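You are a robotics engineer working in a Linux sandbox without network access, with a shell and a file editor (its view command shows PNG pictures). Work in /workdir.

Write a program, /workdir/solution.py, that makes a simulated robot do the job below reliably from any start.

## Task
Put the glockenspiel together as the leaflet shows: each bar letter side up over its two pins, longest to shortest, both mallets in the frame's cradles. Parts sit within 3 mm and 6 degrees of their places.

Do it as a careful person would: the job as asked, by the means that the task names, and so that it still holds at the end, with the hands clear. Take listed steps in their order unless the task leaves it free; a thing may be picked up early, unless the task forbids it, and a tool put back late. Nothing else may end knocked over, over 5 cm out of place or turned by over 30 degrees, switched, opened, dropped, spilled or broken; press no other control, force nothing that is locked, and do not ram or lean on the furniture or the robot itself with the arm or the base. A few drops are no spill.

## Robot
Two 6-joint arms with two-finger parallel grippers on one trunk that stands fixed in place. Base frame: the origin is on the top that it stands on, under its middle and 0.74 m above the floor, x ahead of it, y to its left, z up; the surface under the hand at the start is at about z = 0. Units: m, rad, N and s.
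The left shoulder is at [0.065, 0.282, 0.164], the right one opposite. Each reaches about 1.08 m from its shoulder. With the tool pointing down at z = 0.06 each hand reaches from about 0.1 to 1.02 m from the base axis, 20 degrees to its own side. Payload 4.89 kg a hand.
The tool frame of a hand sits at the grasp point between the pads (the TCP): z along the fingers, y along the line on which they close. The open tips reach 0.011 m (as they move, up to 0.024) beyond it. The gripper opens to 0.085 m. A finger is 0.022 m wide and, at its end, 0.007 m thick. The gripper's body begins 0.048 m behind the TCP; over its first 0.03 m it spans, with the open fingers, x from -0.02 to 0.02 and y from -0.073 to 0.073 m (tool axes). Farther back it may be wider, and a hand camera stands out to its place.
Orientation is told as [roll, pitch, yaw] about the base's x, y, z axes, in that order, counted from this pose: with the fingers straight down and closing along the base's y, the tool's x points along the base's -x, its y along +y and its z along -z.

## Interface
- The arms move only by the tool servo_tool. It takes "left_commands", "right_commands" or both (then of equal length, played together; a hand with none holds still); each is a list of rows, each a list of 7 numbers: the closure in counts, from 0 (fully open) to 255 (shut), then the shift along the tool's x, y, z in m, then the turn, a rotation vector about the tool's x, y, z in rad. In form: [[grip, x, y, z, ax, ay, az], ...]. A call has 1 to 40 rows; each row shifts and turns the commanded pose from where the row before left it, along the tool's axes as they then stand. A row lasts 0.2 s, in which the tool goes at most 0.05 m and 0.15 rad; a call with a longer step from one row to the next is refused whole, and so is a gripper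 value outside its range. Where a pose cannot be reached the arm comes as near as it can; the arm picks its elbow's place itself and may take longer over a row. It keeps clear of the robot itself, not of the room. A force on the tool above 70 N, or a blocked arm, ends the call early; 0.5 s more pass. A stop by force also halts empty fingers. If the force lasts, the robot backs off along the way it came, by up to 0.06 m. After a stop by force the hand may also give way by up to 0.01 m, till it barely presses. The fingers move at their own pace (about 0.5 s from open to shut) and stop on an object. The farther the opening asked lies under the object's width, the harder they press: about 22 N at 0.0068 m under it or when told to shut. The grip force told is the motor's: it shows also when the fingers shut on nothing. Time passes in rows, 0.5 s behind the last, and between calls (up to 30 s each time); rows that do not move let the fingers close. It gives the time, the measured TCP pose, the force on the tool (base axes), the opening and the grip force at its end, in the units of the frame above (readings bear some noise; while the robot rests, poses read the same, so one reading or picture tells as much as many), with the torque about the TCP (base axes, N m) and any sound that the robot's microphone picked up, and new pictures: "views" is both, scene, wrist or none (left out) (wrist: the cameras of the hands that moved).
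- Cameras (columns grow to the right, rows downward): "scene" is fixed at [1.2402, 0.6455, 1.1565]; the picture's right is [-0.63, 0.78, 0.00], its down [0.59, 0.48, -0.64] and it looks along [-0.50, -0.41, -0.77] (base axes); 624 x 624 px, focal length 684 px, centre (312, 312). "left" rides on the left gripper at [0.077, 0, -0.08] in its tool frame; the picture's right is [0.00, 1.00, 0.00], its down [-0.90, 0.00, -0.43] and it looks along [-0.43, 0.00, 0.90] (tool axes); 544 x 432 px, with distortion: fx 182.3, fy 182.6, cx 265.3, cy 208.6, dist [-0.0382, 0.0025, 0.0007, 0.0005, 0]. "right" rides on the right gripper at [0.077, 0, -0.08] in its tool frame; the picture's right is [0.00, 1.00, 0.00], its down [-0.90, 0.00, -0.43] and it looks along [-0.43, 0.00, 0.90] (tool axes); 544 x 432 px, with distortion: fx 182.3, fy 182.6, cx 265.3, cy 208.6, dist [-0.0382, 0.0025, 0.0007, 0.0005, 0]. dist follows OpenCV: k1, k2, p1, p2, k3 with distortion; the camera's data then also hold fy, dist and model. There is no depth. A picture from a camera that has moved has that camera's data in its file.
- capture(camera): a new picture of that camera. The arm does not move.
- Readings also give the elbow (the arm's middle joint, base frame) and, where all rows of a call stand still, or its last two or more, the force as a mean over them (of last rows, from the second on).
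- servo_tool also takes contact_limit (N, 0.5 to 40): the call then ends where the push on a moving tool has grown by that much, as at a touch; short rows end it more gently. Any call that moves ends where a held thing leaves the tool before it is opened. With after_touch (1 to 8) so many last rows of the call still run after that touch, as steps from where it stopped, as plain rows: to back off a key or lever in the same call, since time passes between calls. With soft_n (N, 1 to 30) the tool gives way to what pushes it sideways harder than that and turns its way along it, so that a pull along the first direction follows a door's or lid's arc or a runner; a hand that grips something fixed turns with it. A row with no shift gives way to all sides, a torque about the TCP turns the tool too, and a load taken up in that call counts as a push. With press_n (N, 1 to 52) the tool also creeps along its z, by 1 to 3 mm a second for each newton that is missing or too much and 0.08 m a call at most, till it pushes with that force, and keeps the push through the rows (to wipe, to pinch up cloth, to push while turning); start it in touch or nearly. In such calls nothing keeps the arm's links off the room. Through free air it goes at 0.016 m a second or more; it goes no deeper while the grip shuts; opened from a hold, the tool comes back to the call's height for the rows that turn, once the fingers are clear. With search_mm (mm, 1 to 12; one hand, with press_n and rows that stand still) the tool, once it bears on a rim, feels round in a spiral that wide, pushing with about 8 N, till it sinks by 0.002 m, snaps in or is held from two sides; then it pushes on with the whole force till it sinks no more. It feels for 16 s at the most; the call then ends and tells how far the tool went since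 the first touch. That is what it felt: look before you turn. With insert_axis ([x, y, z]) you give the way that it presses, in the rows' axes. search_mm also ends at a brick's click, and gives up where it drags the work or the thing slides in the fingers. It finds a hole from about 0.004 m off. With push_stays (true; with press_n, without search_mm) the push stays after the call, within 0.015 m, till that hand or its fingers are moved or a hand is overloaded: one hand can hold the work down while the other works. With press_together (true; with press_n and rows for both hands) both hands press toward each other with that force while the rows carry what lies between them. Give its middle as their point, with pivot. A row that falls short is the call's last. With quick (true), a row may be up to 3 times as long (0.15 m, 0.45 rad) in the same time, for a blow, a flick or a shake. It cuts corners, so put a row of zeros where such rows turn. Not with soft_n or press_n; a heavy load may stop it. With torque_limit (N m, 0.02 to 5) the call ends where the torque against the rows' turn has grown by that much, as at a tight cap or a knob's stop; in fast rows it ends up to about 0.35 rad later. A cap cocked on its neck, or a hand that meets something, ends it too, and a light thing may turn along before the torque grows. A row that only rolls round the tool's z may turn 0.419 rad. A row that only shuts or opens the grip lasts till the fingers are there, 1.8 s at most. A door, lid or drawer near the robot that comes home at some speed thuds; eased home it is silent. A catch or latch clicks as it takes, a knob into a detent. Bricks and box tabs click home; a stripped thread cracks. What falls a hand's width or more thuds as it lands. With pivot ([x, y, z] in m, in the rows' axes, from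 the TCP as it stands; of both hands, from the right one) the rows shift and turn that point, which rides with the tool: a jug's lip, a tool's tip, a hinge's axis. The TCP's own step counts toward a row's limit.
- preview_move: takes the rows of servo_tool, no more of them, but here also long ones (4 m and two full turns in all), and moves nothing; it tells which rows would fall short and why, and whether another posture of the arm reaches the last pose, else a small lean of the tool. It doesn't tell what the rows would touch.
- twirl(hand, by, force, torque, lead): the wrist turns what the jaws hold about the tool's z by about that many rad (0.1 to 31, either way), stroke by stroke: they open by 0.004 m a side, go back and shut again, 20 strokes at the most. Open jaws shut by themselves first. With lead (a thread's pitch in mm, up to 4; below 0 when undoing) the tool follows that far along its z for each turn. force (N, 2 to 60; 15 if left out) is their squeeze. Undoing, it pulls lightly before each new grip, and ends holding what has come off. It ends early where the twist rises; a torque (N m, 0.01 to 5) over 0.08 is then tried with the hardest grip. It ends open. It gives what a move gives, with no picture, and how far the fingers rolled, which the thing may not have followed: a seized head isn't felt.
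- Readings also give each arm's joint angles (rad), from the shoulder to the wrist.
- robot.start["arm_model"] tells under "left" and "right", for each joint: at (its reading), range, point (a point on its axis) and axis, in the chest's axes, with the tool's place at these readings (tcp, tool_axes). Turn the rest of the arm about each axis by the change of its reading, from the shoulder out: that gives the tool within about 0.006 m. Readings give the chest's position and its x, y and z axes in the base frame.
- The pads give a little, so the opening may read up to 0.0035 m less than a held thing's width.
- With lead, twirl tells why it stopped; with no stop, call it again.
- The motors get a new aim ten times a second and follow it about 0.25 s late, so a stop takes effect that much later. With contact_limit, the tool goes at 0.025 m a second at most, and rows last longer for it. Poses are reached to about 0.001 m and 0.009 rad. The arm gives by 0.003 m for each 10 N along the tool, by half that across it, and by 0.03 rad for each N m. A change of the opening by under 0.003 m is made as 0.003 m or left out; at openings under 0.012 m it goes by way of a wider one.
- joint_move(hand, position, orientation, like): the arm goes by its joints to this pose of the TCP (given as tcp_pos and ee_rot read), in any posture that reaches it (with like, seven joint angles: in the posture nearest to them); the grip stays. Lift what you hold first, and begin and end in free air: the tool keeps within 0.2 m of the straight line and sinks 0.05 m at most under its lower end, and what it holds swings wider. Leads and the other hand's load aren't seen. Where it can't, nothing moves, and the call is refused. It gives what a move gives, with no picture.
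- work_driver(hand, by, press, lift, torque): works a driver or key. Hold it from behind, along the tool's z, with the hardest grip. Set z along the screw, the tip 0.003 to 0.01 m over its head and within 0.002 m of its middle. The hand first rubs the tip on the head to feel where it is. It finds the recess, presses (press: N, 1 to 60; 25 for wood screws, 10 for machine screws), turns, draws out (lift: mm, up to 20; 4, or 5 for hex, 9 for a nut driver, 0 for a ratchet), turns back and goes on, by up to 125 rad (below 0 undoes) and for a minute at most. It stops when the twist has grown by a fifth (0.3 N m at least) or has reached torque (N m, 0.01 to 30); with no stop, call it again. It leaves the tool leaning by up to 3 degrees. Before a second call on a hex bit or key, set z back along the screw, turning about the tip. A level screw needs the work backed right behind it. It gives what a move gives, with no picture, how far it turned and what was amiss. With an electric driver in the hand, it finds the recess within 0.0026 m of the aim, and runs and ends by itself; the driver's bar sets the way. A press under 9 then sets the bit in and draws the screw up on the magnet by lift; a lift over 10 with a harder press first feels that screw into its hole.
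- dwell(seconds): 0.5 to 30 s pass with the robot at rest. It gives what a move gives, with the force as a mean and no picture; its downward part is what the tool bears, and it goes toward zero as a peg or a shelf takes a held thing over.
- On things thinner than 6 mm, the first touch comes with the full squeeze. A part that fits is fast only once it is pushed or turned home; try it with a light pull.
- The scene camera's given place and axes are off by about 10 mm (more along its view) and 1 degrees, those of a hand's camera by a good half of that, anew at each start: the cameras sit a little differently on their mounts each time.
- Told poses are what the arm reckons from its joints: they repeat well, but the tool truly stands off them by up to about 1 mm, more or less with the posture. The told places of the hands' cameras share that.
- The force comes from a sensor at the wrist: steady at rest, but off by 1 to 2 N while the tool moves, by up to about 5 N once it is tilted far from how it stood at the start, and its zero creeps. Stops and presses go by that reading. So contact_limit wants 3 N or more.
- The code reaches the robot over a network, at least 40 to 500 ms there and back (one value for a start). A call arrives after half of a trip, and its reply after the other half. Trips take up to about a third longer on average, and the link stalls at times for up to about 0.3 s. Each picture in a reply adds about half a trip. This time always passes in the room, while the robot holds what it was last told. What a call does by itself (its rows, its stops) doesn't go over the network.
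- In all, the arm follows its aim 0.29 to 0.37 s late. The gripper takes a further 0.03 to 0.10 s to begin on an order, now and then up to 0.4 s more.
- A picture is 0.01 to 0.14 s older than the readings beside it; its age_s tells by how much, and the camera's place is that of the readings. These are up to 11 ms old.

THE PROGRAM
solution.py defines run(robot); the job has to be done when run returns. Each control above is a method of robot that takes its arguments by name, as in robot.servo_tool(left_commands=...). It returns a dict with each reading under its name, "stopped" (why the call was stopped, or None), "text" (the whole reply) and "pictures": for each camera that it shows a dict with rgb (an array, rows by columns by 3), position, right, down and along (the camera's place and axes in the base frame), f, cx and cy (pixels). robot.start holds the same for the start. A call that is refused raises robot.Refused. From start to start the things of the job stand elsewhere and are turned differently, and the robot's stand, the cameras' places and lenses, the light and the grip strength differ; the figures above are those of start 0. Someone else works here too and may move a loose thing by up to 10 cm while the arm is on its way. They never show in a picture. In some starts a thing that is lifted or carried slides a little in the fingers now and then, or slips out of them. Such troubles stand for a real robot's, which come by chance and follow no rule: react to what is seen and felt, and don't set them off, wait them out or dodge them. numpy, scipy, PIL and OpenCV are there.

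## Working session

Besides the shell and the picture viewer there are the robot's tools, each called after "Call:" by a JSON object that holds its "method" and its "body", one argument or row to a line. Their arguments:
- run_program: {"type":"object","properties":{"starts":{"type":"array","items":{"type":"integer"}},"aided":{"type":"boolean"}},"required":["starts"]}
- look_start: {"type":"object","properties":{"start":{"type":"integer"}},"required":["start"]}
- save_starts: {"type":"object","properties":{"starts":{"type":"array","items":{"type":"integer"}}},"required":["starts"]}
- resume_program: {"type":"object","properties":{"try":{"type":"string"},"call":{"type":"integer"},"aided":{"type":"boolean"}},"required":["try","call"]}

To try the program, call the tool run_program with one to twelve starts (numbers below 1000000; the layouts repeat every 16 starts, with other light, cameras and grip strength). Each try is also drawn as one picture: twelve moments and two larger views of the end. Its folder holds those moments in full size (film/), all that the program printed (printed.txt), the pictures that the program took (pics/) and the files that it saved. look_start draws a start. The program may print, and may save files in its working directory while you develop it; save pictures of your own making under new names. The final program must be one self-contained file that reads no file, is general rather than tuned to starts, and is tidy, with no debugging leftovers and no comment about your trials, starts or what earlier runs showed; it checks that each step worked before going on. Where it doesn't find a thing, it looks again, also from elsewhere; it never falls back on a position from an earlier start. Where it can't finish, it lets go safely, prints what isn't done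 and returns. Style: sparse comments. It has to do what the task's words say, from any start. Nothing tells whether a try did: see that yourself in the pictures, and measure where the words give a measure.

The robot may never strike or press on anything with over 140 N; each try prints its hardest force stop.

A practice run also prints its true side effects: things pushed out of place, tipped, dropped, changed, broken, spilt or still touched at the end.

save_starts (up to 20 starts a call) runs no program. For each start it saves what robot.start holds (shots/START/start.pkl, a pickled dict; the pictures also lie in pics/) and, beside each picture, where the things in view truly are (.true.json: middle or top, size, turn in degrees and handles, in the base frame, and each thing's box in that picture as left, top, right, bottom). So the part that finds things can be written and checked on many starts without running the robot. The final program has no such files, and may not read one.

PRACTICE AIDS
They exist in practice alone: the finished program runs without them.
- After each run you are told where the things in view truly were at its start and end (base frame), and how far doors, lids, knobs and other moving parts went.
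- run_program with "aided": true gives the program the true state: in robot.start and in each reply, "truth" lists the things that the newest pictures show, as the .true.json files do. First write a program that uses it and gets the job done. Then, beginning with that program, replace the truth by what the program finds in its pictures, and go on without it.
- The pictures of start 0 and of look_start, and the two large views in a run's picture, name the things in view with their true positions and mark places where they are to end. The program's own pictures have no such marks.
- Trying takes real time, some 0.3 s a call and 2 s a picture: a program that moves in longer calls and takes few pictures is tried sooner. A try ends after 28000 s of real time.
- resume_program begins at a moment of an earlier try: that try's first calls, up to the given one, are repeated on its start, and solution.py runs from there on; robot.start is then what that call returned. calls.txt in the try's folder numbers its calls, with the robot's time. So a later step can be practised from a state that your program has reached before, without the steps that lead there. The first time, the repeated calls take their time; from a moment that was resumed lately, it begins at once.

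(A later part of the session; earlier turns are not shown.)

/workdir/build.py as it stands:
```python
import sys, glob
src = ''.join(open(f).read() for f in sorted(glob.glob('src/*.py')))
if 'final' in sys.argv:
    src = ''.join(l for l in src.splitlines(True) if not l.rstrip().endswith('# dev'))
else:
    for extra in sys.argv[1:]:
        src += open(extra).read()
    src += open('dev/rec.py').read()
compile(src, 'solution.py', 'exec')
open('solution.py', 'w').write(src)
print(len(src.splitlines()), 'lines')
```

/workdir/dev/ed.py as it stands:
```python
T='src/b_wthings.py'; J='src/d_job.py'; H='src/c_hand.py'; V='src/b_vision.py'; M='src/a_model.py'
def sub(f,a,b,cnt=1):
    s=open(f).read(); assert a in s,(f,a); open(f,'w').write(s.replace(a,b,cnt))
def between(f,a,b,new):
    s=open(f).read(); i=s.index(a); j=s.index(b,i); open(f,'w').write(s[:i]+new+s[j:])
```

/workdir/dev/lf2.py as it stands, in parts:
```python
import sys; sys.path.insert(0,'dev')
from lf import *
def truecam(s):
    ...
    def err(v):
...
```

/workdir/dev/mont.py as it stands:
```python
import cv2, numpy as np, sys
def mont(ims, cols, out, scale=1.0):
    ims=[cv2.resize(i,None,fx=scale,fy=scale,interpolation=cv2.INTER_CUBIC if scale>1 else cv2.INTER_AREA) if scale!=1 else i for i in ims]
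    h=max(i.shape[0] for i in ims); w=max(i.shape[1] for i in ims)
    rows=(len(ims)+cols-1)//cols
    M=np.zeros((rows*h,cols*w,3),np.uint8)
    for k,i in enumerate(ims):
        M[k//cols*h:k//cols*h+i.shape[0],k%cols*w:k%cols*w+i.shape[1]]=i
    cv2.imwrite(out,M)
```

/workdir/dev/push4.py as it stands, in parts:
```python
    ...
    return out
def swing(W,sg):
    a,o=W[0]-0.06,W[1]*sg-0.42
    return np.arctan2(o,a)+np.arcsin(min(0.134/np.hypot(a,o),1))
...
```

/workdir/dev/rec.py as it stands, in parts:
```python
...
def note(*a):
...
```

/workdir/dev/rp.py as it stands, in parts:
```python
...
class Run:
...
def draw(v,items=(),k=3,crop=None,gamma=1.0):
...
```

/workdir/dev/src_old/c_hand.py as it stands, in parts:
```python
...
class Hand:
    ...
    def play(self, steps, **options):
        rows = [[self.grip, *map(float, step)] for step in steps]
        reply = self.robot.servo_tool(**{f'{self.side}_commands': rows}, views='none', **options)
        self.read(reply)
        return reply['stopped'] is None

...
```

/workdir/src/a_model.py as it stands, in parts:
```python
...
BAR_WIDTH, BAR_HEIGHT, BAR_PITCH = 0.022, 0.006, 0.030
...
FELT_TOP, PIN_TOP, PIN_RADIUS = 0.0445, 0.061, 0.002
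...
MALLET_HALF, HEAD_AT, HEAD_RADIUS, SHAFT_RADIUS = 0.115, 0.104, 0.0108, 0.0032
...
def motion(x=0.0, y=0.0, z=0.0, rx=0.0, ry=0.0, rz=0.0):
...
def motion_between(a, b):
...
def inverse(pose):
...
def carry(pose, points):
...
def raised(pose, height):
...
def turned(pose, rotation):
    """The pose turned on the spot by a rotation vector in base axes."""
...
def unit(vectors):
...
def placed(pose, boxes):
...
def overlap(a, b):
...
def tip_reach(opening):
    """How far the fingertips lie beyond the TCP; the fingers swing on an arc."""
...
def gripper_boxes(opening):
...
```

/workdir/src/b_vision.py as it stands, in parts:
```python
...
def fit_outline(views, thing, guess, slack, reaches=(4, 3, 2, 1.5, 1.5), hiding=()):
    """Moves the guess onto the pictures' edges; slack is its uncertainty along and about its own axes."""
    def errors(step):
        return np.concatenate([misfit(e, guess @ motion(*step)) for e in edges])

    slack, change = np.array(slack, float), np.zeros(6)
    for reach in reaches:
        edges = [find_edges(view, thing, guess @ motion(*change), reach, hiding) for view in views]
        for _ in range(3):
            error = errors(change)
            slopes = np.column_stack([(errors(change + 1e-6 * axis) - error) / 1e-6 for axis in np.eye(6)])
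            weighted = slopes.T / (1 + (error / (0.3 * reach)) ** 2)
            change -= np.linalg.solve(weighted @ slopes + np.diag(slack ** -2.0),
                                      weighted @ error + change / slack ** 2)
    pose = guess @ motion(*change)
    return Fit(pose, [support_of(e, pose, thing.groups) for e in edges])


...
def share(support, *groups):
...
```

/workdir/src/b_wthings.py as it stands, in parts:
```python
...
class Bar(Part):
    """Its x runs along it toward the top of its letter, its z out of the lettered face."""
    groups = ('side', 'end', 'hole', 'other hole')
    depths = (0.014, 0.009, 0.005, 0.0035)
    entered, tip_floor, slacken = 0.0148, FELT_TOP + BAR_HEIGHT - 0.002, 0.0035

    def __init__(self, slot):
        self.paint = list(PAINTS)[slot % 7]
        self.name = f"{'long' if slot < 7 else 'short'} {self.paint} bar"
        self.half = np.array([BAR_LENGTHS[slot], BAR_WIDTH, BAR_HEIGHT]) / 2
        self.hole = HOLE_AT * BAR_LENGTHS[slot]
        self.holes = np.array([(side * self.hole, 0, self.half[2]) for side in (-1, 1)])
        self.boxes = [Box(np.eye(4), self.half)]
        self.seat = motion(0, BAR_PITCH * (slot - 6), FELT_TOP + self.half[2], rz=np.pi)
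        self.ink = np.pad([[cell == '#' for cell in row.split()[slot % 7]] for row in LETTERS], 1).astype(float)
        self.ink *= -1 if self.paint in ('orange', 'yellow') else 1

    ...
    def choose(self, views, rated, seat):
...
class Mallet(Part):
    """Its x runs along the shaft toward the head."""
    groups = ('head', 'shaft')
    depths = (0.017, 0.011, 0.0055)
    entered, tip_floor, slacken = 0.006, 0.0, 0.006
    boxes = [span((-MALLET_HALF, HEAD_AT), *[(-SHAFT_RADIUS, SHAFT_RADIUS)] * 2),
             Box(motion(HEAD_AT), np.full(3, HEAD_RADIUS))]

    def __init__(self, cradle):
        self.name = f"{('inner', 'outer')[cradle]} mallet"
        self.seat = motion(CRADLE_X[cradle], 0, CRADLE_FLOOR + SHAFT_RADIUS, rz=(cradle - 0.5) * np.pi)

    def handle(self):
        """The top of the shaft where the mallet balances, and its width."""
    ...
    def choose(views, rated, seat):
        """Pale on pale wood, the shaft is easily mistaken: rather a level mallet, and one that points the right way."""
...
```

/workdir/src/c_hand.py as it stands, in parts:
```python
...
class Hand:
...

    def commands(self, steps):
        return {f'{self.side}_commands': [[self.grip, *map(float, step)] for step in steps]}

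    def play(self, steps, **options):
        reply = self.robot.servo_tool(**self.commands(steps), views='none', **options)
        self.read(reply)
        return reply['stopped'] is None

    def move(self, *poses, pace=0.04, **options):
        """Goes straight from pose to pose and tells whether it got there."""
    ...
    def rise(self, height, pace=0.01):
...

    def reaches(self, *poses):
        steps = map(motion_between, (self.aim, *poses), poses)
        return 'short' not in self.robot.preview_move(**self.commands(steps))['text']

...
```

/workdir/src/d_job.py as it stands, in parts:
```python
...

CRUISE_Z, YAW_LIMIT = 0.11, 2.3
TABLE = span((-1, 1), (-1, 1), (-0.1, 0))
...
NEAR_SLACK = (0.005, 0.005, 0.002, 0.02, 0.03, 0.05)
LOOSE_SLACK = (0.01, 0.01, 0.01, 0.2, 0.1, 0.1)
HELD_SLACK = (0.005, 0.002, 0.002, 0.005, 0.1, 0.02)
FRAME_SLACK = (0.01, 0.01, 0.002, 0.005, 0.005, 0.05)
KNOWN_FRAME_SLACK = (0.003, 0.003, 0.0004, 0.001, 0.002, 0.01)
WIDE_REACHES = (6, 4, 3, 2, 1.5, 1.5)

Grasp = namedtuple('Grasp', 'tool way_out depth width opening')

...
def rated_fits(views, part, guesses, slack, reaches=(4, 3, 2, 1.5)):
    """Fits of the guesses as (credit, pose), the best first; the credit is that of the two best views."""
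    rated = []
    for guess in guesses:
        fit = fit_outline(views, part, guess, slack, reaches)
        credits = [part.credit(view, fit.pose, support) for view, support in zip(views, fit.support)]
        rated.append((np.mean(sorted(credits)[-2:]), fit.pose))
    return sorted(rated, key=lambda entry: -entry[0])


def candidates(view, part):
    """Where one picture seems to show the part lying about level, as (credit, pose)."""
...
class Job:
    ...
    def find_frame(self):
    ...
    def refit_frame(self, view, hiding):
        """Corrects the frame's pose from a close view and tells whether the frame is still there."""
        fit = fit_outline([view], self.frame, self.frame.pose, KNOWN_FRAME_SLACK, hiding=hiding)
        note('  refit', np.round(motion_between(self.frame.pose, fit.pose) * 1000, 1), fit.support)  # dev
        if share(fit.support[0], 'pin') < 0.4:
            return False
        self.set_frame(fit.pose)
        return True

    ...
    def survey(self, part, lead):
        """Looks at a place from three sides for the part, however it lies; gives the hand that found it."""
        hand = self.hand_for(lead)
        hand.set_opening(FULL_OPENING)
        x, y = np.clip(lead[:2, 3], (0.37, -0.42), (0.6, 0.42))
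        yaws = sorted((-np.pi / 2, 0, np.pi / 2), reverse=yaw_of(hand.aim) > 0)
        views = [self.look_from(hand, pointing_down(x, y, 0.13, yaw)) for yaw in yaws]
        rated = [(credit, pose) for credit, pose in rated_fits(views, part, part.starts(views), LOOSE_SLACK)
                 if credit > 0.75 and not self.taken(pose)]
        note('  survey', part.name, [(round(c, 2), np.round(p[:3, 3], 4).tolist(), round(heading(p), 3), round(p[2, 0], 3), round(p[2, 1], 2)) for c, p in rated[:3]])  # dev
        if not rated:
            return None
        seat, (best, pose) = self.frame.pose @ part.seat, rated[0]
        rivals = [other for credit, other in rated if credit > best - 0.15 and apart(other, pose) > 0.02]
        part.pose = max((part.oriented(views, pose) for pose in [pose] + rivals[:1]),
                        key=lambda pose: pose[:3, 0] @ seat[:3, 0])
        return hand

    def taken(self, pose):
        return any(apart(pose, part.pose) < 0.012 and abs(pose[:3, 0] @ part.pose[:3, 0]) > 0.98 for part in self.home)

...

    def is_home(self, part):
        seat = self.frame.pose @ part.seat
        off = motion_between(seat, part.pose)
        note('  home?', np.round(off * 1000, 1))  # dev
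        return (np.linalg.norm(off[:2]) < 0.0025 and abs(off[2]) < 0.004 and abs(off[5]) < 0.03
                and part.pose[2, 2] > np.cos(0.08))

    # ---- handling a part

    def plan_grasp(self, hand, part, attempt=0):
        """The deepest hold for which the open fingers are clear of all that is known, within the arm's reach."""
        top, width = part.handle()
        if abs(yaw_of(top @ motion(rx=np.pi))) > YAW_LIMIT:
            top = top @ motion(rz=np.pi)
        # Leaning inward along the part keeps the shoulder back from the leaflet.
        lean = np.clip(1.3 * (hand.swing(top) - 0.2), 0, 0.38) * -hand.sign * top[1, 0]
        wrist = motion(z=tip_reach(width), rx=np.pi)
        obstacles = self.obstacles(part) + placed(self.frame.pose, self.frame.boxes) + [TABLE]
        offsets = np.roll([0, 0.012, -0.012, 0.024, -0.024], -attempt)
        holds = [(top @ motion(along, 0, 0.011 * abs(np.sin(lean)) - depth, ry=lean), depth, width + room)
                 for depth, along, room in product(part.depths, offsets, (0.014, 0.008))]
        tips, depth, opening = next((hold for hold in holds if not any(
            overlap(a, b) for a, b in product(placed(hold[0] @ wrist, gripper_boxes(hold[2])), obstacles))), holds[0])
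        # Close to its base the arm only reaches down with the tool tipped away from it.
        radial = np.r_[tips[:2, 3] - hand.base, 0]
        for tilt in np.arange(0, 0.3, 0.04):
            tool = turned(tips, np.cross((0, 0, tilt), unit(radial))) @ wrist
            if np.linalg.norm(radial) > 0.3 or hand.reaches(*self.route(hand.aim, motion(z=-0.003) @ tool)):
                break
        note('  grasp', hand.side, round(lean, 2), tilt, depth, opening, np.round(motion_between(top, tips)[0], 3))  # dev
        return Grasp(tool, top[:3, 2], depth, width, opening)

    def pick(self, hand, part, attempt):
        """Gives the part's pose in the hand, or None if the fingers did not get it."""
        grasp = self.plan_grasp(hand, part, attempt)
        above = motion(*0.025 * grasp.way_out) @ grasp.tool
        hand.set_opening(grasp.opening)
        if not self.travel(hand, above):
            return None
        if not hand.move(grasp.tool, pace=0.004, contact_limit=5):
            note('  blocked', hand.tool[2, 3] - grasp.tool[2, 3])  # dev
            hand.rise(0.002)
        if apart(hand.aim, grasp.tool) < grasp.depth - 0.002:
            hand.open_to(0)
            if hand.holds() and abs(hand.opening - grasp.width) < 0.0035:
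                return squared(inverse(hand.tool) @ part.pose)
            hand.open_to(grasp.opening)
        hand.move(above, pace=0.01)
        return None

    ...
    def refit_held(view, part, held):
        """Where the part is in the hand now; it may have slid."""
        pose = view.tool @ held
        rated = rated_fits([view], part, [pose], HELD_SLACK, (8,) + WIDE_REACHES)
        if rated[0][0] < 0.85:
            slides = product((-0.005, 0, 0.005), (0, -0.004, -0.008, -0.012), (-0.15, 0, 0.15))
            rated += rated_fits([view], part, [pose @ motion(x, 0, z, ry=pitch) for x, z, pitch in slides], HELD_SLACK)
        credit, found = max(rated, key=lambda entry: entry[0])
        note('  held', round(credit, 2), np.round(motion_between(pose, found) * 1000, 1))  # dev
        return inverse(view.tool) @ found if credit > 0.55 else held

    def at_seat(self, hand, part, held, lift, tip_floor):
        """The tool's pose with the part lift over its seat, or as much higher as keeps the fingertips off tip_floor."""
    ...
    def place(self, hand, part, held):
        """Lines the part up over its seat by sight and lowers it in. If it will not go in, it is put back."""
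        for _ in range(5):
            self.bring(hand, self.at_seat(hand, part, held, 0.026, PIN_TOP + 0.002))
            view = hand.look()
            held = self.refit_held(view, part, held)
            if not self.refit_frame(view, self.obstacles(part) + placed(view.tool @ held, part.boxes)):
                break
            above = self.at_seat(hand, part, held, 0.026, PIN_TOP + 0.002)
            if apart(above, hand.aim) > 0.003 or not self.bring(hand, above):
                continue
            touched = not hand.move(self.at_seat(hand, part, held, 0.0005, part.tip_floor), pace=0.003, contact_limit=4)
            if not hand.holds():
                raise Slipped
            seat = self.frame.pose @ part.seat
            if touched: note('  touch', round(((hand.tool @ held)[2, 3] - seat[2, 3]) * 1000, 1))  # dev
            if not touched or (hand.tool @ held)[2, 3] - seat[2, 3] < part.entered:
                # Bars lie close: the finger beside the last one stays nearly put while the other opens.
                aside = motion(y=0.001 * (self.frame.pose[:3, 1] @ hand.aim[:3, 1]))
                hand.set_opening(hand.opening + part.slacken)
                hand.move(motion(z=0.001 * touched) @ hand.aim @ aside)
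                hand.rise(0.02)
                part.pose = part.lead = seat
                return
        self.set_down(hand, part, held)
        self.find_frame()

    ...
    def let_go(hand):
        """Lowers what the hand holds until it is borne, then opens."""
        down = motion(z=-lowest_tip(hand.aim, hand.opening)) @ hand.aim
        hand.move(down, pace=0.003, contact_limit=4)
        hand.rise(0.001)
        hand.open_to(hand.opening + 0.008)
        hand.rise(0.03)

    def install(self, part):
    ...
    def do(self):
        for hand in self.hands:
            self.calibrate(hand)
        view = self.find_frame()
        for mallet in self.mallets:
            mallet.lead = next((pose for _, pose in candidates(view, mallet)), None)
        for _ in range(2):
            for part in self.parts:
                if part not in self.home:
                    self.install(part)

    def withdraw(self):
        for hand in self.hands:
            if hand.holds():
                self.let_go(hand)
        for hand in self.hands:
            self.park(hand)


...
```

View /workdir/v/a.png

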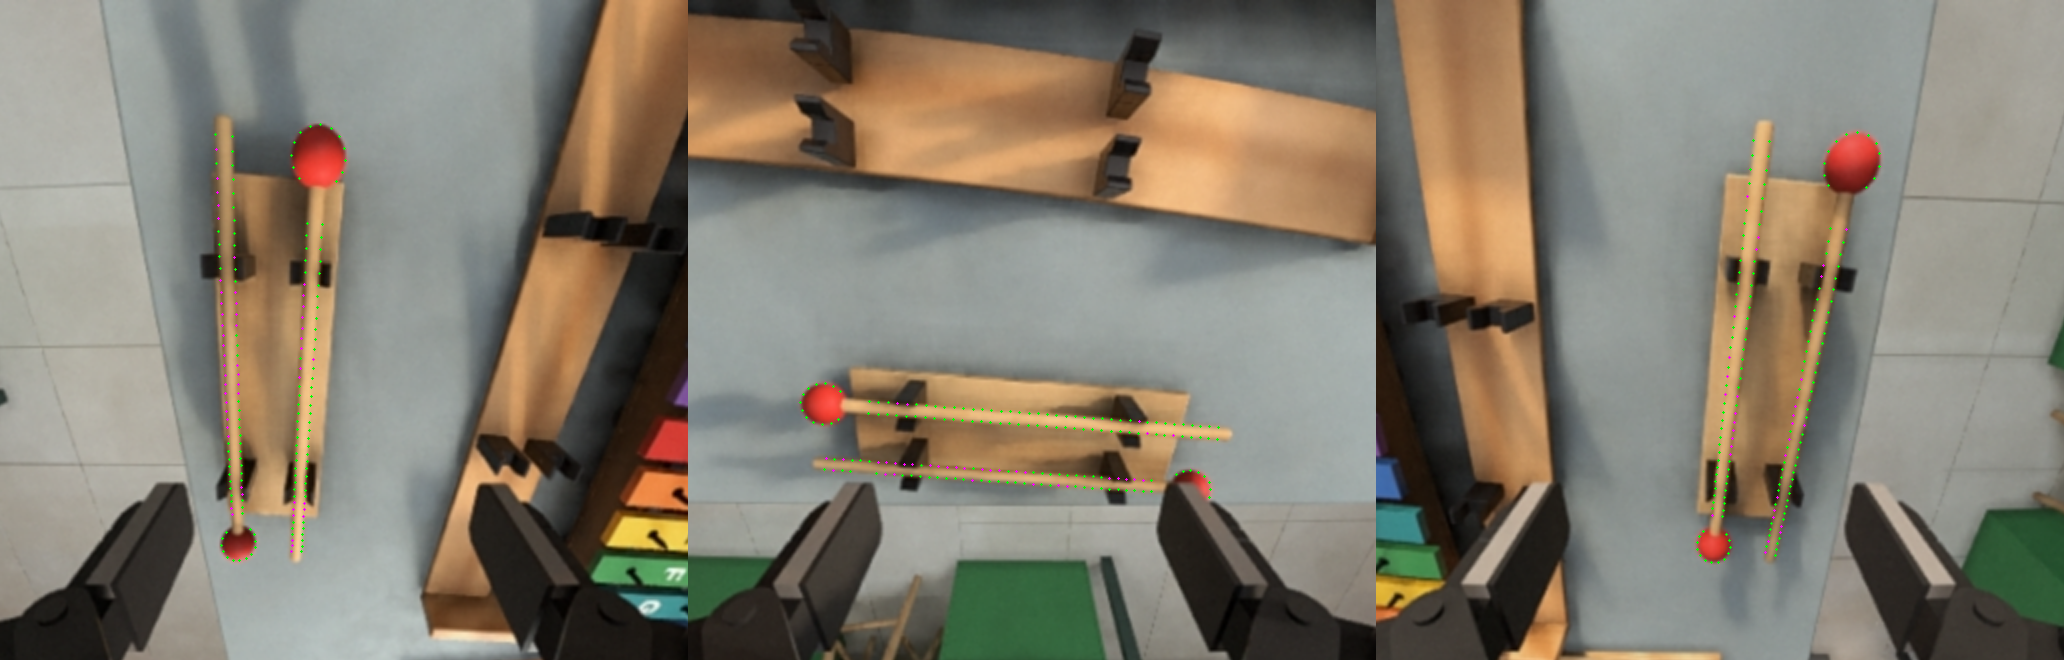

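```bash
cd /workdir; python - <<'E'
import sys; sys.path.insert(0,'dev')
from ed import *
sub(J,"CRUISE_Z, YAW_LIMIT = 0.11, 2.3","CLEAR_Z, CRUISE_Z, YAW_LIMIT = 0.09, 0.11, 2.3")
sub(J,"KNOWN_FRAME_SLACK =","ARM_SLACK = (0.001, 0.001, 0.001, 0.005, 0.005, 0.005)\nKNOWN_FRAME_SLACK =")
sub(J,"""        credits = [part.credit(view, fit.pose, support) for view, support in zip(views, fit.support)]
""","""        singles = [fit_outline([view], part, fit.pose, ARM_SLACK, (1.5,)) for view in views] if views[1:] else [fit]
        credits = [part.credit(view, pose, support) for view, (pose, [support]) in zip(views, singles)]
""")
sub(J,"if share(fit.support[0], 'pin') < 0.4:","if share(fit.support[0], 'felt', 'pin') < 0.48:")
sub(J,"(0.37, -0.42), (0.6, 0.42))","(0.37, -0.42), (0.7, 0.42))")
between(J,"        if not rated:\n            return None\n        seat","    def taken","""        if not rated:
            return None
        part.pose = part.choose(views, rated, self.frame.pose @ part.seat)
        return hand

""")
between(J,"    def is_home","    # ---- handling","""    def astray(self, part, pose):
        \"\"\"How far the pose is from the part's seat, as a multiple of what passes.\"\"\"
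        off = inverse(self.frame.pose @ part.seat) @ pose
        gaps = (carry(off, part.bearings) - part.bearings) / part.leeway
        note('  astray?', np.round(gaps, 2).tolist(), np.round(motion_between(np.eye(4), off)[3:], 3))  # dev
        return max(np.abs(gaps).max(), np.linalg.norm(motion_between(np.eye(4), off)[3:]) / 0.09)

    def is_home(self, part):
        if 1 < self.astray(part, part.pose) < 10:
            self.find_frame()
        return self.astray(part, part.pose) <= 1

    def inspect(self):
        \"\"\"Looks the whole frame over and stops trusting what no longer seems to lie in its seat.\"\"\"
        view = self.find_frame()
        for part in list(self.home):
            credit, pose = rated_fits([view], part, [part.pose], SEATED_SLACK)[0]
            note('  inspect', part.name, round(credit, 2))  # dev
            if credit < 0.6 or self.astray(part, pose) > 1.5:
                self.home.remove(part)
                part.lead = part.pose
        for mallet in self.mallets:
            if mallet.lead is None:
                mallet.lead = next((pose for _, pose in candidates(view, mallet)), None)

""")
sub(J,"LOOSE_SLACK =","SEATED_SLACK = (0.003, 0.003, 0.001, 0.01, 0.01, 0.03)\nLOOSE_SLACK =")
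between(J,"        # Leaning inward along","    def pick","""        # Leaning inward and away from the base keeps the shoulder off the leaflet and brings near places into reach.
        swing, radial = hand.swing(top), np.r_[top[:2, 3] - hand.base, 0]
        lean = np.clip(swing - 0.2, 0, 0.18) * -hand.sign * top[1, 0] * (attempt % 2 == 0)
        tilt = np.clip(max(swing - 0.35, 3 * (0.28 - np.linalg.norm(radial))), 0, 0.24)
        wrist = motion(z=tip_reach(width), rx=np.pi)
        obstacles = self.obstacles(part) + placed(self.frame.pose, self.frame.boxes) + [TABLE]
        holds = []
        for depth, along, room in product(part.depths, np.roll(GRASP_SHIFTS, -(attempt // 2)), (0.014, 0.008)):
            tips = top @ motion(along, 0, 0.011 * abs(np.sin(lean)) - depth, ry=lean)
            tool = turned(tips, np.cross((0, 0, tilt), unit(radial))) @ wrist
            holds.append(Grasp(tool, top[:3, 2], depth, width, width + room))
        grasp = next((hold for hold in holds if not any(
            overlap(a, b) for a, b in product(placed(hold.tool, gripper_boxes(hold.opening)), obstacles))), holds[0])
        note('  grasp', hand.side, round(lean, 2), round(tilt, 2), grasp.depth, grasp.opening, np.round(motion_between(top, grasp.tool)[0], 3))  # dev
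        return grasp

""")
sub(J,"Grasp = namedtuple","GRASP_SHIFTS = (0, 0.012, -0.012, 0.024, -0.024)\nGrasp = namedtuple")
sub(J,"The deepest hold for which the open fingers are clear of all that is known, within the arm's reach.","The deepest hold for which the open fingers are clear of all that is known.")
sub(J,"        hand.move(above, pace=0.01)\n","        hand.move(above, raised(above, CLEAR_Z), pace=0.01)\n")
between(J,"        rated = rated_fits([view], part, [pose], HELD","        note('  held'","""        credit, found = rated_fits([view], part, [pose], HELD_SLACK, (8,) + WIDE_REACHES)[0]
        if credit < 0.85:
            slides = product((-0.005, 0, 0.005), (0, -0.004, -0.008, -0.012), (-0.15, 0, 0.15))
            slid = rated_fits([view], part, [pose @ motion(x, 0, z, ry=pitch) for x, z, pitch in slides], HELD_SLACK)
            if slid[0][0] > credit + 0.08:
                credit, found = slid[0]
""")
sub(J,"self.at_seat(hand, part, held, 0.0005, part.tip_floor), pace=0.003, contact_limit=4)","self.at_seat(hand, part, held, -0.003, part.tip_floor), pace=0.003, contact_limit=4)")
sub(J,"                hand.rise(0.02)\n                part.pose","                hand.move(raised(hand.aim, CLEAR_Z), pace=0.01)\n                part.pose")
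sub(J,"        hand.rise(0.03)\n","        hand.move(raised(motion(z=0.02) @ hand.aim, CLEAR_Z), pace=0.01)\n")
between(J,"        view = self.find_frame()\n        for mallet in self.mallets:\n            mallet.lead = next","    def withdraw","""        for _ in range(3):
            self.inspect()
            missing = [part for part in self.parts if part not in self.home]
            for part in missing:
                self.install(part)
            if not missing:
                return

""")
between(H,"    def reaches","    def swing","")
sub(H,"    def commands(self, steps):\n        return {f'{self.side}_commands': [[self.grip, *map(float, step)] for step in steps]}\n\n","")
sub(H,"        reply = self.robot.servo_tool(**self.commands(steps), views='none', **options)","        rows = [[self.grip, *map(float, step)] for step in steps]\n        reply = self.robot.servo_tool(**{f'{self.side}_commands': rows}, views='none', **options)")
sub(T,"    entered, tip_floor, slacken = 0.0148, FELT_TOP + BAR_HEIGHT - 0.002, 0.0035\n","    entered, tip_floor, slacken = 0.0148, FELT_TOP + BAR_HEIGHT - 0.002, 0.0035\n    leeway = (0.003, 0.003, 0.005)\n")
sub(T,"self.holes = np.array([(side","self.holes = self.bearings = np.array([(side")
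sub(T,"    entered, tip_floor, slacken = 0.006, 0.0, 0.006\n","    entered, tip_floor, slacken = 0.006, 0.012, 0.006\n    bearings, leeway = np.array([[HEAD_AT, 0, 0]]), (0.0022, 0.0035, 0.0042)\n")
E
sed -i "s/print(f\"\[{_REC\['n'\]}\]\", \*a, file=f)/print(f\"[{_REC['n']}]\", *[str(x).replace('np.float64','') for x in a], file=f)/" dev/rec.py; python build.py; cat dev/sumr.py
```

```text
1154 lines
"""Short account of runs: oddities in the notes, and what was printed."""
import sys,glob,re
for d in sorted(sum((glob.glob('runs/%03d_start*'%int(k)) if ':' not in k else glob.glob('runs/%03d_start%s'%(int(k.split(':')[0]),k.split(':')[1])) for k in sys.argv[1:]),[]),key=lambda d:(d[5:8],int(d.split('start')[1]))):
    N=open(d+'/notes.txt').read().splitlines(); odd=[]; cur=''
    for l in N:
        m=re.match(r'\[(\d+)\] ((?:long|short|inner|outer) \w+)',l)
        if m: cur=m[2]; continue
        n=l.split(']')[0][1:]; b=l.split('] ',1)[1].strip(); w=b.split()
        if w[0] in('LOST','SHORT','blocked','search','TEXT','FORCED') or (w[0]=='touch' and 'mallet' not in cur) or (w[0]=='survey' and 'mallet' not in cur) or (w[0] in('glance','held') and float(w[1])<0.8): odd.append(f'{n}:{cur}:{b[:70]}')
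        if w[0]=='STOP' and 'changed by as much' not in b and 'left the tool' not in b: odd.append(f'{n}:{b[:120]}')
    print(d[5:],'|',' '.join(open(d+'/printed.txt').read().split())[-300:],'| mount',[l.split('] ')[2].split()[:2] for l in N if 'mount' in l])
    for o in odd[:14]: print('     ',o)
```

Call:
{"method": "run_program", "body": {
  "starts": [9,12,3,4],
  "aided": true
}}

```text
start 9: the program ran to its end; ended at 618 s after 274 calls; force stops 0; side effects: none; picture: runs/015_start9/film.png
truly, at the start (base frame, m): glockenspiel frame middle [0.434, 0.077, 0.031], turned 85.0 degrees; long red tone bar middle [0.397, -0.268, 0.023], turned 179.0 degrees; long orange tone bar middle [0.358, 0.459, 0.023], turned -174.0 degrees; long yellow tone bar middle [0.541, -0.27, 0.023], turned 179.0 degrees; long green tone bar middle [0.501, 0.473, 0.023], turned -174.0 degrees; long teal tone bar middle [0.301, -0.267, 0.023], turned 179.0 degrees; long blue tone bar middle [0.445, -0.269, 0.023], turned 179.0 degrees; long purple tone bar middle [0.405, 0.464, 0.023], turned -174.0 degrees; short red tone bar middle [0.349, -0.267, 0.023], turned 179.0 degrees; short orange tone bar middle [0.262, 0.449, 0.023], turned -174.0 degrees; short yellow tone bar middle [0.589, -0.271, 0.023], turned 179.0 degrees; short green tone bar middle [0.31, 0.454, 0.023], turned -174.0 degrees; short teal tone bar middle [0.453, 0.468, 0.023], turned -174.0 degrees; short blue tone bar middle [0.493, -0.27, 0.023], turned 179.0 degrees; red-headed mallet middle [0.651, 0.086, 0.031], turned 85.0 degrees; red-headed mallet middle [0.614, 0.089, 0.031], turned -95.0 degrees
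truly, at the end (base frame, m): glockenspiel frame middle [0.434, 0.076, 0.031], turned 85.0 degrees; long red tone bar middle [0.382, -0.1, 0.048], turned 85.0 degrees; long orange tone bar middle [0.383, -0.07, 0.048], turned 85.0 degrees; long yellow tone bar middle [0.386, -0.041, 0.048], turned 85.0 degrees; long green tone bar middle [0.39, -0.01, 0.048], turned 85.0 degrees; long teal tone bar middle [0.392, 0.018, 0.048], turned 85.0 degrees; long blue tone bar middle [0.394, 0.048, 0.048], turned 85.0 degrees; long purple tone bar middle [0.396, 0.081, 0.048], turned 85.0 degrees; short red tone bar middle [0.4, 0.108, 0.048], turned 85.0 degrees; short orange tone bar middle [0.4, 0.14, 0.048], turned 85.0 degrees; short yellow tone bar middle [0.405, 0.168, 0.048], turned 85.0 degrees; short green tone bar middle [0.405, 0.198, 0.048], turned 85.0 degrees; short teal tone bar middle [0.41, 0.228, 0.048], turned 85.0 degrees; short blue tone bar middle [0.412, 0.259, 0.048], turned 83.0 degrees; red-headed mallet middle [0.518, 0.069, 0.032], turned 85.0 degrees; red-headed mallet middle [0.488, 0.071, 0.032], turned -95.0 degrees
The glockenspiel is together.
cpu 93.3

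start 12: the program ran to its end; ended at 561 s after 262 calls; force stops 0; side effects: none; picture: runs/015_start12/film.png
truly, at the start (base frame, m): glockenspiel frame middle [0.464, 0.073, 0.031], turned 91.0 degrees; long red tone bar middle [0.417, -0.269, 0.023], turned 180.0 degrees; long orange tone bar middle [0.369, 0.463, 0.023], turned -163.0 degrees; long yellow tone bar middle [0.561, -0.269, 0.023], turned 180.0 degrees; long green tone bar middle [0.506, 0.505, 0.023], turned -163.0 degrees; long teal tone bar middle [0.321, -0.269, 0.023], turned 180.0 degrees; long blue tone bar middle [0.465, -0.269, 0.023], turned 180.0 degrees; long purple tone bar middle [0.414, 0.477, 0.023], turned -163.0 degrees; short red tone bar middle [0.369, -0.269, 0.023], turned 180.0 degrees; short orange tone bar middle [0.277, 0.435, 0.023], turned -163.0 degrees; short yellow tone bar middle [0.609, -0.269, 0.023], turned 180.0 degrees; short green tone bar middle [0.323, 0.449, 0.023], turned -163.0 degrees; short teal tone bar middle [0.46, 0.491, 0.023], turned -163.0 degrees; short blue tone bar middle [0.513, -0.269, 0.023], turned 180.0 degrees; red-headed mallet middle [0.653, 0.049, 0.031], turned 99.0 degrees; red-headed mallet middle [0.617, 0.044, 0.031], turned -81.0 degrees
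truly, at the end (base frame, m): glockenspiel frame middle [0.464, 0.073, 0.031], turned 91.0 degrees; long red tone bar middle [0.431, -0.109, 0.048], turned 91.0 degrees; long orange tone bar middle [0.43, -0.076, 0.048], turned 91.0 degrees; long yellow tone bar middle [0.428, -0.047, 0.048], turned 91.0 degrees; long green tone bar middle [0.428, -0.019, 0.048], turned 91.0 degrees; long teal tone bar middle [0.429, 0.013, 0.048], turned 91.0 degrees; long blue tone bar middle [0.427, 0.041, 0.048], turned 91.0 degrees; long purple tone bar middle [0.428, 0.071, 0.048], turned 91.0 degrees; short red tone bar middle [0.427, 0.101, 0.048], turned 91.0 degrees; short orange tone bar middle [0.426, 0.132, 0.048], turned 91.0 degrees; short yellow tone bar middle [0.426, 0.161, 0.048], turned 91.0 degrees; short green tone bar middle [0.424, 0.191, 0.048], turned 91.0 degrees; short teal tone bar middle [0.426, 0.222, 0.048], turned 91.0 degrees; short blue tone bar middle [0.425, 0.252, 0.048], turned 91.0 degrees; red-headed mallet middle [0.549, 0.073, 0.032], turned 91.0 degrees; red-headed mallet middle [0.518, 0.074, 0.032], turned -89.0 degrees
The glockenspiel is together.
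cpu 81.6

start 3: the program ran to its end; ended at 587 s after 260 calls; force stops 0; side effects: none; picture: runs/015_start3/film.png
truly, at the start (base frame, m): glockenspiel frame middle [0.449, -0.012, 0.031], turned 90.0 degrees; long red tone bar middle [0.457, -0.355, 0.023], turned -174.0 degrees; long orange tone bar middle [0.397, 0.366, 0.023], turned -176.0 degrees; long yellow tone bar middle [0.6, -0.341, 0.023], turned -174.0 degrees; long green tone bar middle [0.541, 0.376, 0.023], turned -176.0 degrees; long teal tone bar middle [0.361, -0.364, 0.023], turned -174.0 degrees; long blue tone bar middle [0.505, -0.35, 0.023], turned -174.0 degrees; long purple tone bar middle [0.445, 0.369, 0.023], turned -176.0 degrees; short red tone bar middle [0.409, -0.359, 0.023], turned -174.0 degrees; short orange tone bar middle [0.301, 0.36, 0.023], turned -176.0 degrees; short yellow tone bar middle [0.648, -0.336, 0.023], turned -174.0 degrees; short green tone bar middle [0.349, 0.363, 0.023], turned -176.0 degrees; short teal tone bar middle [0.493, 0.373, 0.023], turned -176.0 degrees; short blue tone bar middle [0.552, -0.345, 0.023], turned -174.0 degrees; red-headed mallet middle [0.636, -0.005, 0.031], turned 84.0 degrees; red-headed mallet middle [0.599, -0.001, 0.031], turned -96.0 degrees
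truly, at the end (base frame, m): glockenspiel frame middle [0.449, -0.012, 0.031], turned 90.0 degrees; long red tone bar middle [0.414, -0.193, 0.048], turned 90.0 degrees; long orange tone bar middle [0.413, -0.162, 0.048], turned 90.0 degrees; long yellow tone bar middle [0.414, -0.133, 0.048], turned 90.0 degrees; long green tone bar middle [0.413, -0.102, 0.048], turned 90.0 degrees; long teal tone bar middle [0.411, -0.073, 0.048], turned 90.0 degrees; long blue tone bar middle [0.413, -0.042, 0.048], turned 90.0 degrees; long purple tone bar middle [0.413, -0.011, 0.048], turned 90.0 degrees; short red tone bar middle [0.412, 0.017, 0.048], turned 90.0 degrees; short orange tone bar middle [0.412, 0.048, 0.048], turned 90.0 degrees; short yellow tone bar middle [0.412, 0.076, 0.048], turned 90.0 degrees; short green tone bar middle [0.412, 0.107, 0.048], turned 90.0 degrees; short teal tone bar middle [0.411, 0.136, 0.048], turned 90.0 degrees; short blue tone bar middle [0.411, 0.168, 0.048], turned 91.0 degrees; red-headed mallet middle [0.534, -0.011, 0.032], turned 90.0 degrees; red-headed mallet middle [0.503, -0.011, 0.032], turned -90.0 degrees
The glockenspiel is together.
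cpu 81.0

start 4: the program ran to its end; ended at 538 s after 260 calls; force stops 0; side effects: none; picture: runs/015_start4/film.png
truly, at the start (base frame, m): glockenspiel frame middle [0.438, 0.115, 0.031], turned 91.0 degrees; long red tone bar middle [0.44, -0.208, 0.023], turned 180.0 degrees; long orange tone bar middle [0.43, 0.52, 0.023], turned 162.0 degrees; long yellow tone bar middle [0.584, -0.208, 0.023], turned 180.0 degrees; long green tone bar middle [0.567, 0.476, 0.023], turned 162.0 degrees; long teal tone bar middle [0.344, -0.208, 0.023], turned 180.0 degrees; long blue tone bar middle [0.488, -0.208, 0.023], turned 180.0 degrees; long purple tone bar middle [0.476, 0.506, 0.023], turned 162.0 degrees; short red tone bar middle [0.392, -0.208, 0.023], turned 180.0 degrees; short orange tone bar middle [0.338, 0.55, 0.023], turned 162.0 degrees; short yellow tone bar middle [0.632, -0.208, 0.023], turned 180.0 degrees; short green tone bar middle [0.384, 0.535, 0.023], turned 162.0 degrees; short teal tone bar middle [0.521, 0.491, 0.023], turned 162.0 degrees; short blue tone bar middle [0.536, -0.208, 0.023], turned 180.0 degrees; red-headed mallet middle [0.63, 0.095, 0.031], turned 89.0 degrees; red-headed mallet middle [0.593, 0.096, 0.031], turned -91.0 degrees
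truly, at the end (base frame, m): glockenspiel frame middle [0.438, 0.115, 0.031], turned 91.0 degrees; long red tone bar middle [0.404, -0.064, 0.048], turned 91.0 degrees; long orange tone bar middle [0.403, -0.036, 0.048], turned 91.0 degrees; long yellow tone bar middle [0.403, -0.007, 0.048], turned 91.0 degrees; long green tone bar middle [0.403, 0.024, 0.048], turned 91.0 degrees; long teal tone bar middle [0.403, 0.054, 0.048], turned 91.0 degrees; long blue tone bar middle [0.402, 0.083, 0.048], turned 91.0 degrees; long purple tone bar middle [0.4, 0.114, 0.048], turned 91.0 degrees; short red tone bar middle [0.402, 0.144, 0.048], turned 91.0 degrees; short orange tone bar middle [0.4, 0.175, 0.048], turned 91.0 degrees; short yellow tone bar middle [0.4, 0.203, 0.048], turned 91.0 degrees; short green tone bar middle [0.399, 0.233, 0.048], turned 91.0 degrees; short teal tone bar middle [0.399, 0.263, 0.048], turned 91.0 degrees; short blue tone bar middle [0.399, 0.294, 0.048], turned 90.0 degrees; red-headed mallet middle [0.522, 0.116, 0.032], turned 91.0 degrees; red-headed mallet middle [0.492, 0.115, 0.032], turned -89.0 degrees
The glockenspiel is together.
cpu 81.9
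```

```bash
cd /workdir; python dev/sumr.py 15; python dev/lf4.py runs/015_*; grep -h inspect runs/015_*/notes.txt | awk '{print $NF}' | sort | tr '\n' ' '; grep -A22 "] inner mallet" runs/015_start9/notes.txt | cut -c1-200; tail -5 runs/015_start9/notes.txt | cut -c1-200
```

```text
015_start3 | The glockenspiel is together. cpu 81.0 | mount [['22', '0.064'], ['20', '0.08']]
015_start4 | The glockenspiel is together. cpu 81.9 | mount [['21', '0.068'], ['18', '0.069']]
015_start9 | The glockenspiel is together. cpu 93.3 | mount [['22', '0.08'], ['20', '0.081']]
      44:long orange:held 0.73 [-1.7 -0.4 -1.2  0.2 13.4  0.6]
      46:long orange:touch 11.3
      148:short orange:held 0.77 [-1.7 -0.5 -1.   0.4 19.1 -2.1]
      180:short green:touch 12.0
015_start12 | The glockenspiel is together. cpu 81.6 | mount [['21', '0.055'], ['18', '0.068']]
runs/015_start12 score 0.65 0.79 moved mm [26.  2.] turn -6.3
runs/015_start3 score 0.79 0.94 moved mm [23. -4.] turn 5.9
runs/015_start4 score 0.99 0.96 moved mm [33.  5.] turn -8.5
runs/015_start9 score 0.63 0.91 moved mm [33.  7.] turn -8.8
0.5 0.56 0.83 0.84 0.86 0.88 0.89 0.89 0.9 0.9 0.94 0.94 0.94 0.94 0.98 0.98 0.98 0.98 0.99 0.99 0.99 0.99 0.99 0.99 0.99 0.99 0.99 0.99 0.99 0.99 0.99 0.99 1.0 1.0 1.0 1.0 1.0 1.0 1.0 1.0 1.0 1.0 1.0 1.0 1.0 1.0 1.0 1.0 1.0 1.0 1.0 1.0 1.0 1.0 1.0 1.0 1.0 1.0 1.0 1.0 1.0 1.0 1.0 1.0 1.0 1.0 1.0 1.0 1.0 1.0 1.0 1.0 1.0 1.0 1.0 [213] inner mallet
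[219]   survey inner mallet [((0.99), [0.6133, 0.0889, 0.0315], (-1.646), (0.002), (0.13)), ((0.94), [0.6504, 0.0868, 0.0316], (1.492), (0.001), (-0.15))]
[219]   astray? [[-12.49, 35.82, -0.1]] [ 0.    -0.002  0.007]
[219]   astray? [[-12.49, 35.82, -0.1]] [ 0.    -0.002  0.007]
[219]   grasp right -0.0 0.0 0.017 0.0204 0.0
[225]   held 0.87 [  0.2  -1.2  -0.1  -0.  -18.8   9.9]
[225]   refit [-0.4 -0.4  0.4 -0.2 -0.1  1.8] [{'felt': (26, 32), 'pin': (56, 66), 'cradle': (54, 77)}]
[227]    STOP stopped in row 18 (right hand): the force on the tool changed by as much as was asked; the commanded pose now lies on the row's line, as far along as the tool got
[227]   touch 1.6
[235]   survey inner mallet [((0.89), [0.4871, 0.0713, 0.0327], (-1.653), (0.005), (0.07))]
[235]   astray? [[0.14, 0.18, 0.24]] [-0.    -0.005 -0.001]
[235]   astray? [[0.14, 0.18, 0.24]] [-0.    -0.005 -0.001]
[235] outer mallet
[241]   survey outer mallet [((0.93), [0.652, 0.087, 0.031], (1.502), (0.005), (-0.11))]
[241]   astray? [[13.04, -37.55, -0.16]] [ 0.    -0.005  0.013]
[241]   astray? [[13.04, -37.55, -0.16]] [ 0.    -0.005  0.013]
[241]   grasp right 0.0 0.0 0.017 0.0204 0.0
[247]   held 0.94 [-0.3 -0.   0.2  0.  -7.   0.8]
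[247]   refit [ 0.2  0.6  0.1  0.  -0.  -2.7] [{'felt': (21, 32), 'pin': (64, 73), 'cradle': (48, 68)}]
[249]    STOP stopped in row 17 (right hand): the force on the tool changed by as much as was asked; the commanded pose now lies on the row's line, as far along as the tool got
[249]   touch 0.6
[257]   survey outer mallet [((0.95), [0.5174, 0.0697, 0.0333], (1.488), (-0.002), (-0.1))]
[257]   astray? [[0.1, 0.09, 0.23]] [-0.     0.002  0.001]
--
[259] inner mallet
[265]   survey inner mallet [((0.94), [0.4872, 0.0716, 0.033], (-1.652), (0.003), (0.08))]
[265]   astray? [[0.11, 0.13, 0.27]] [ 0.    -0.003  0.001]
[265]   astray? [[0.11, 0.13, 0.27]] [ 0.    -0.003  0.001]
[267] frame [([0.4312, 0.0825, -0.0005], (-0.041), [{'felt': (22, 91), 'pin': (32, 156), 'cradle': (4, 114)}]), ([0.5018, 0.0934, 0.0003], (0.087), [{'felt': (13, 94), 'pin': (8, 156), 'cradle': (0, 7
[267]   inspect long red bar 0.89
[267]   astray? [[-0.19, 0.08, 0.03], [-0.19, -0.28, 0.02]] [ 0.     0.    -0.012]
[267]   inspect long orange bar 0.9
[267]   astray? [[0.41, 0.17, 0.04], [0.41, 0.11, 0.04]] [ 0.002  0.    -0.002]
[267]   inspect long yellow bar 0.84
[267]   astray? [[-0.0, 0.41, 0.07], [-0.01, 0.32, 0.07]] [ 0.002 -0.    -0.003]
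[267]   inspect long green bar 0.88
[267]   astray? [[-0.14, -0.09, 0.09], [-0.14, -0.11, 0.07]] [ 0.002  0.001 -0.001]
[267]   inspect long teal bar 0.98
[267]   astray? [[-0.18, 0.29, 0.08], [-0.18, 0.33, 0.05]] [0.002 0.002 0.001]
[267]   inspect long blue bar 0.99
[267]   astray? [[0.06, 0.29, 0.06], [0.06, 0.3, 0.04]] [0.001 0.001 0.001]
[267]   inspect long purple bar 1.0
[267]   astray? [[0.27, -0.5, 0.04], [0.27, -0.49, 0.03]] [0.    0.001 0.   ]
[267]   inspect short red bar 1.0
[267]   astray? [[-0.22, 0.32, 0.06], [-0.22, 0.33, 0.04]] [-0.     0.002  0.001]
[267]   inspect short orange bar 1.0
[267]   astray? [[0.45, -0.24, 0.05], [0.45, -0.24, 0.05]] [-0.001  0.     0.   ]
--
[267] inner mallet
[273]   survey inner mallet [((0.92), [0.4871, 0.0716, 0.0327], (-1.653), (0.007), (0.09))]
[273]   astray? [[0.09, 0.06, 0.31]] [-0.    -0.007 -0.001]
[273]   astray? [[0.09, 0.06, 0.31]] [-0.    -0.007 -0.001]
[267]   inspect inner mallet 0.56
[267] inner mallet
[273]   survey inner mallet [((0.92), [0.4871, 0.0716, 0.0327], (-1.653), (0.007), (0.09))]
[273]   astray? [[0.09, 0.06, 0.31]] [-0.    -0.007 -0.001]
[273]   astray? [[0.09, 0.06, 0.31]] [-0.    -0.007 -0.001]
```

View /workdir/runs/015_start9/film.png

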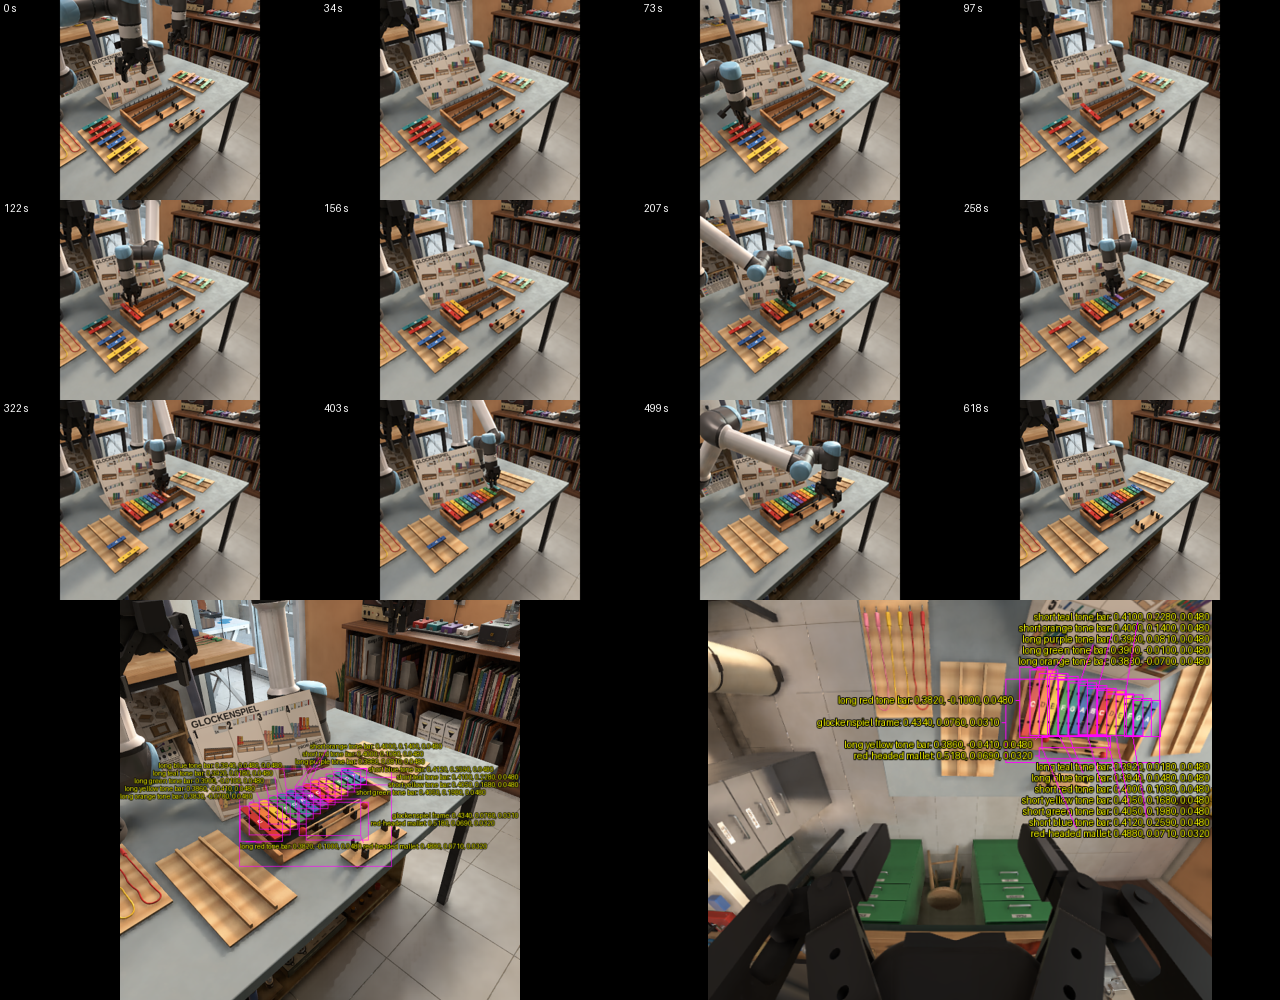

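```bash
cd /workdir; cat > /tmp/a.py <<'E'
import sys; sys.path.insert(0,'dev')
from rp import *
R=Run('15:9'); v=R.view(267); m=Mallet(0); g=motion(0.4872,0.0716,0.033,rz=-1.652)
f=fit_outline([v],m,g,SEATED_SLACK,(4,3,2,1.5)); print(f.support,motion_between(g,f.pose).round(4))
cv2.imwrite('v/a.png',draw(v,[(m,f.pose)],k=4,crop=(130,20,420,230)))
E
python /tmp/a.py
```

```text
[{'head': (10, 13), 'shaft': (78, 78)}] [ 0.0001 -0.     -0.0001 -0.     -0.0003  0.0002]
```

```bash
cd /workdir; sed -i 's/if credit < 0.6 or self.astray/if credit < 0.45 or self.astray/' src/d_job.py; python build.py
```

```text
1154 lines
```

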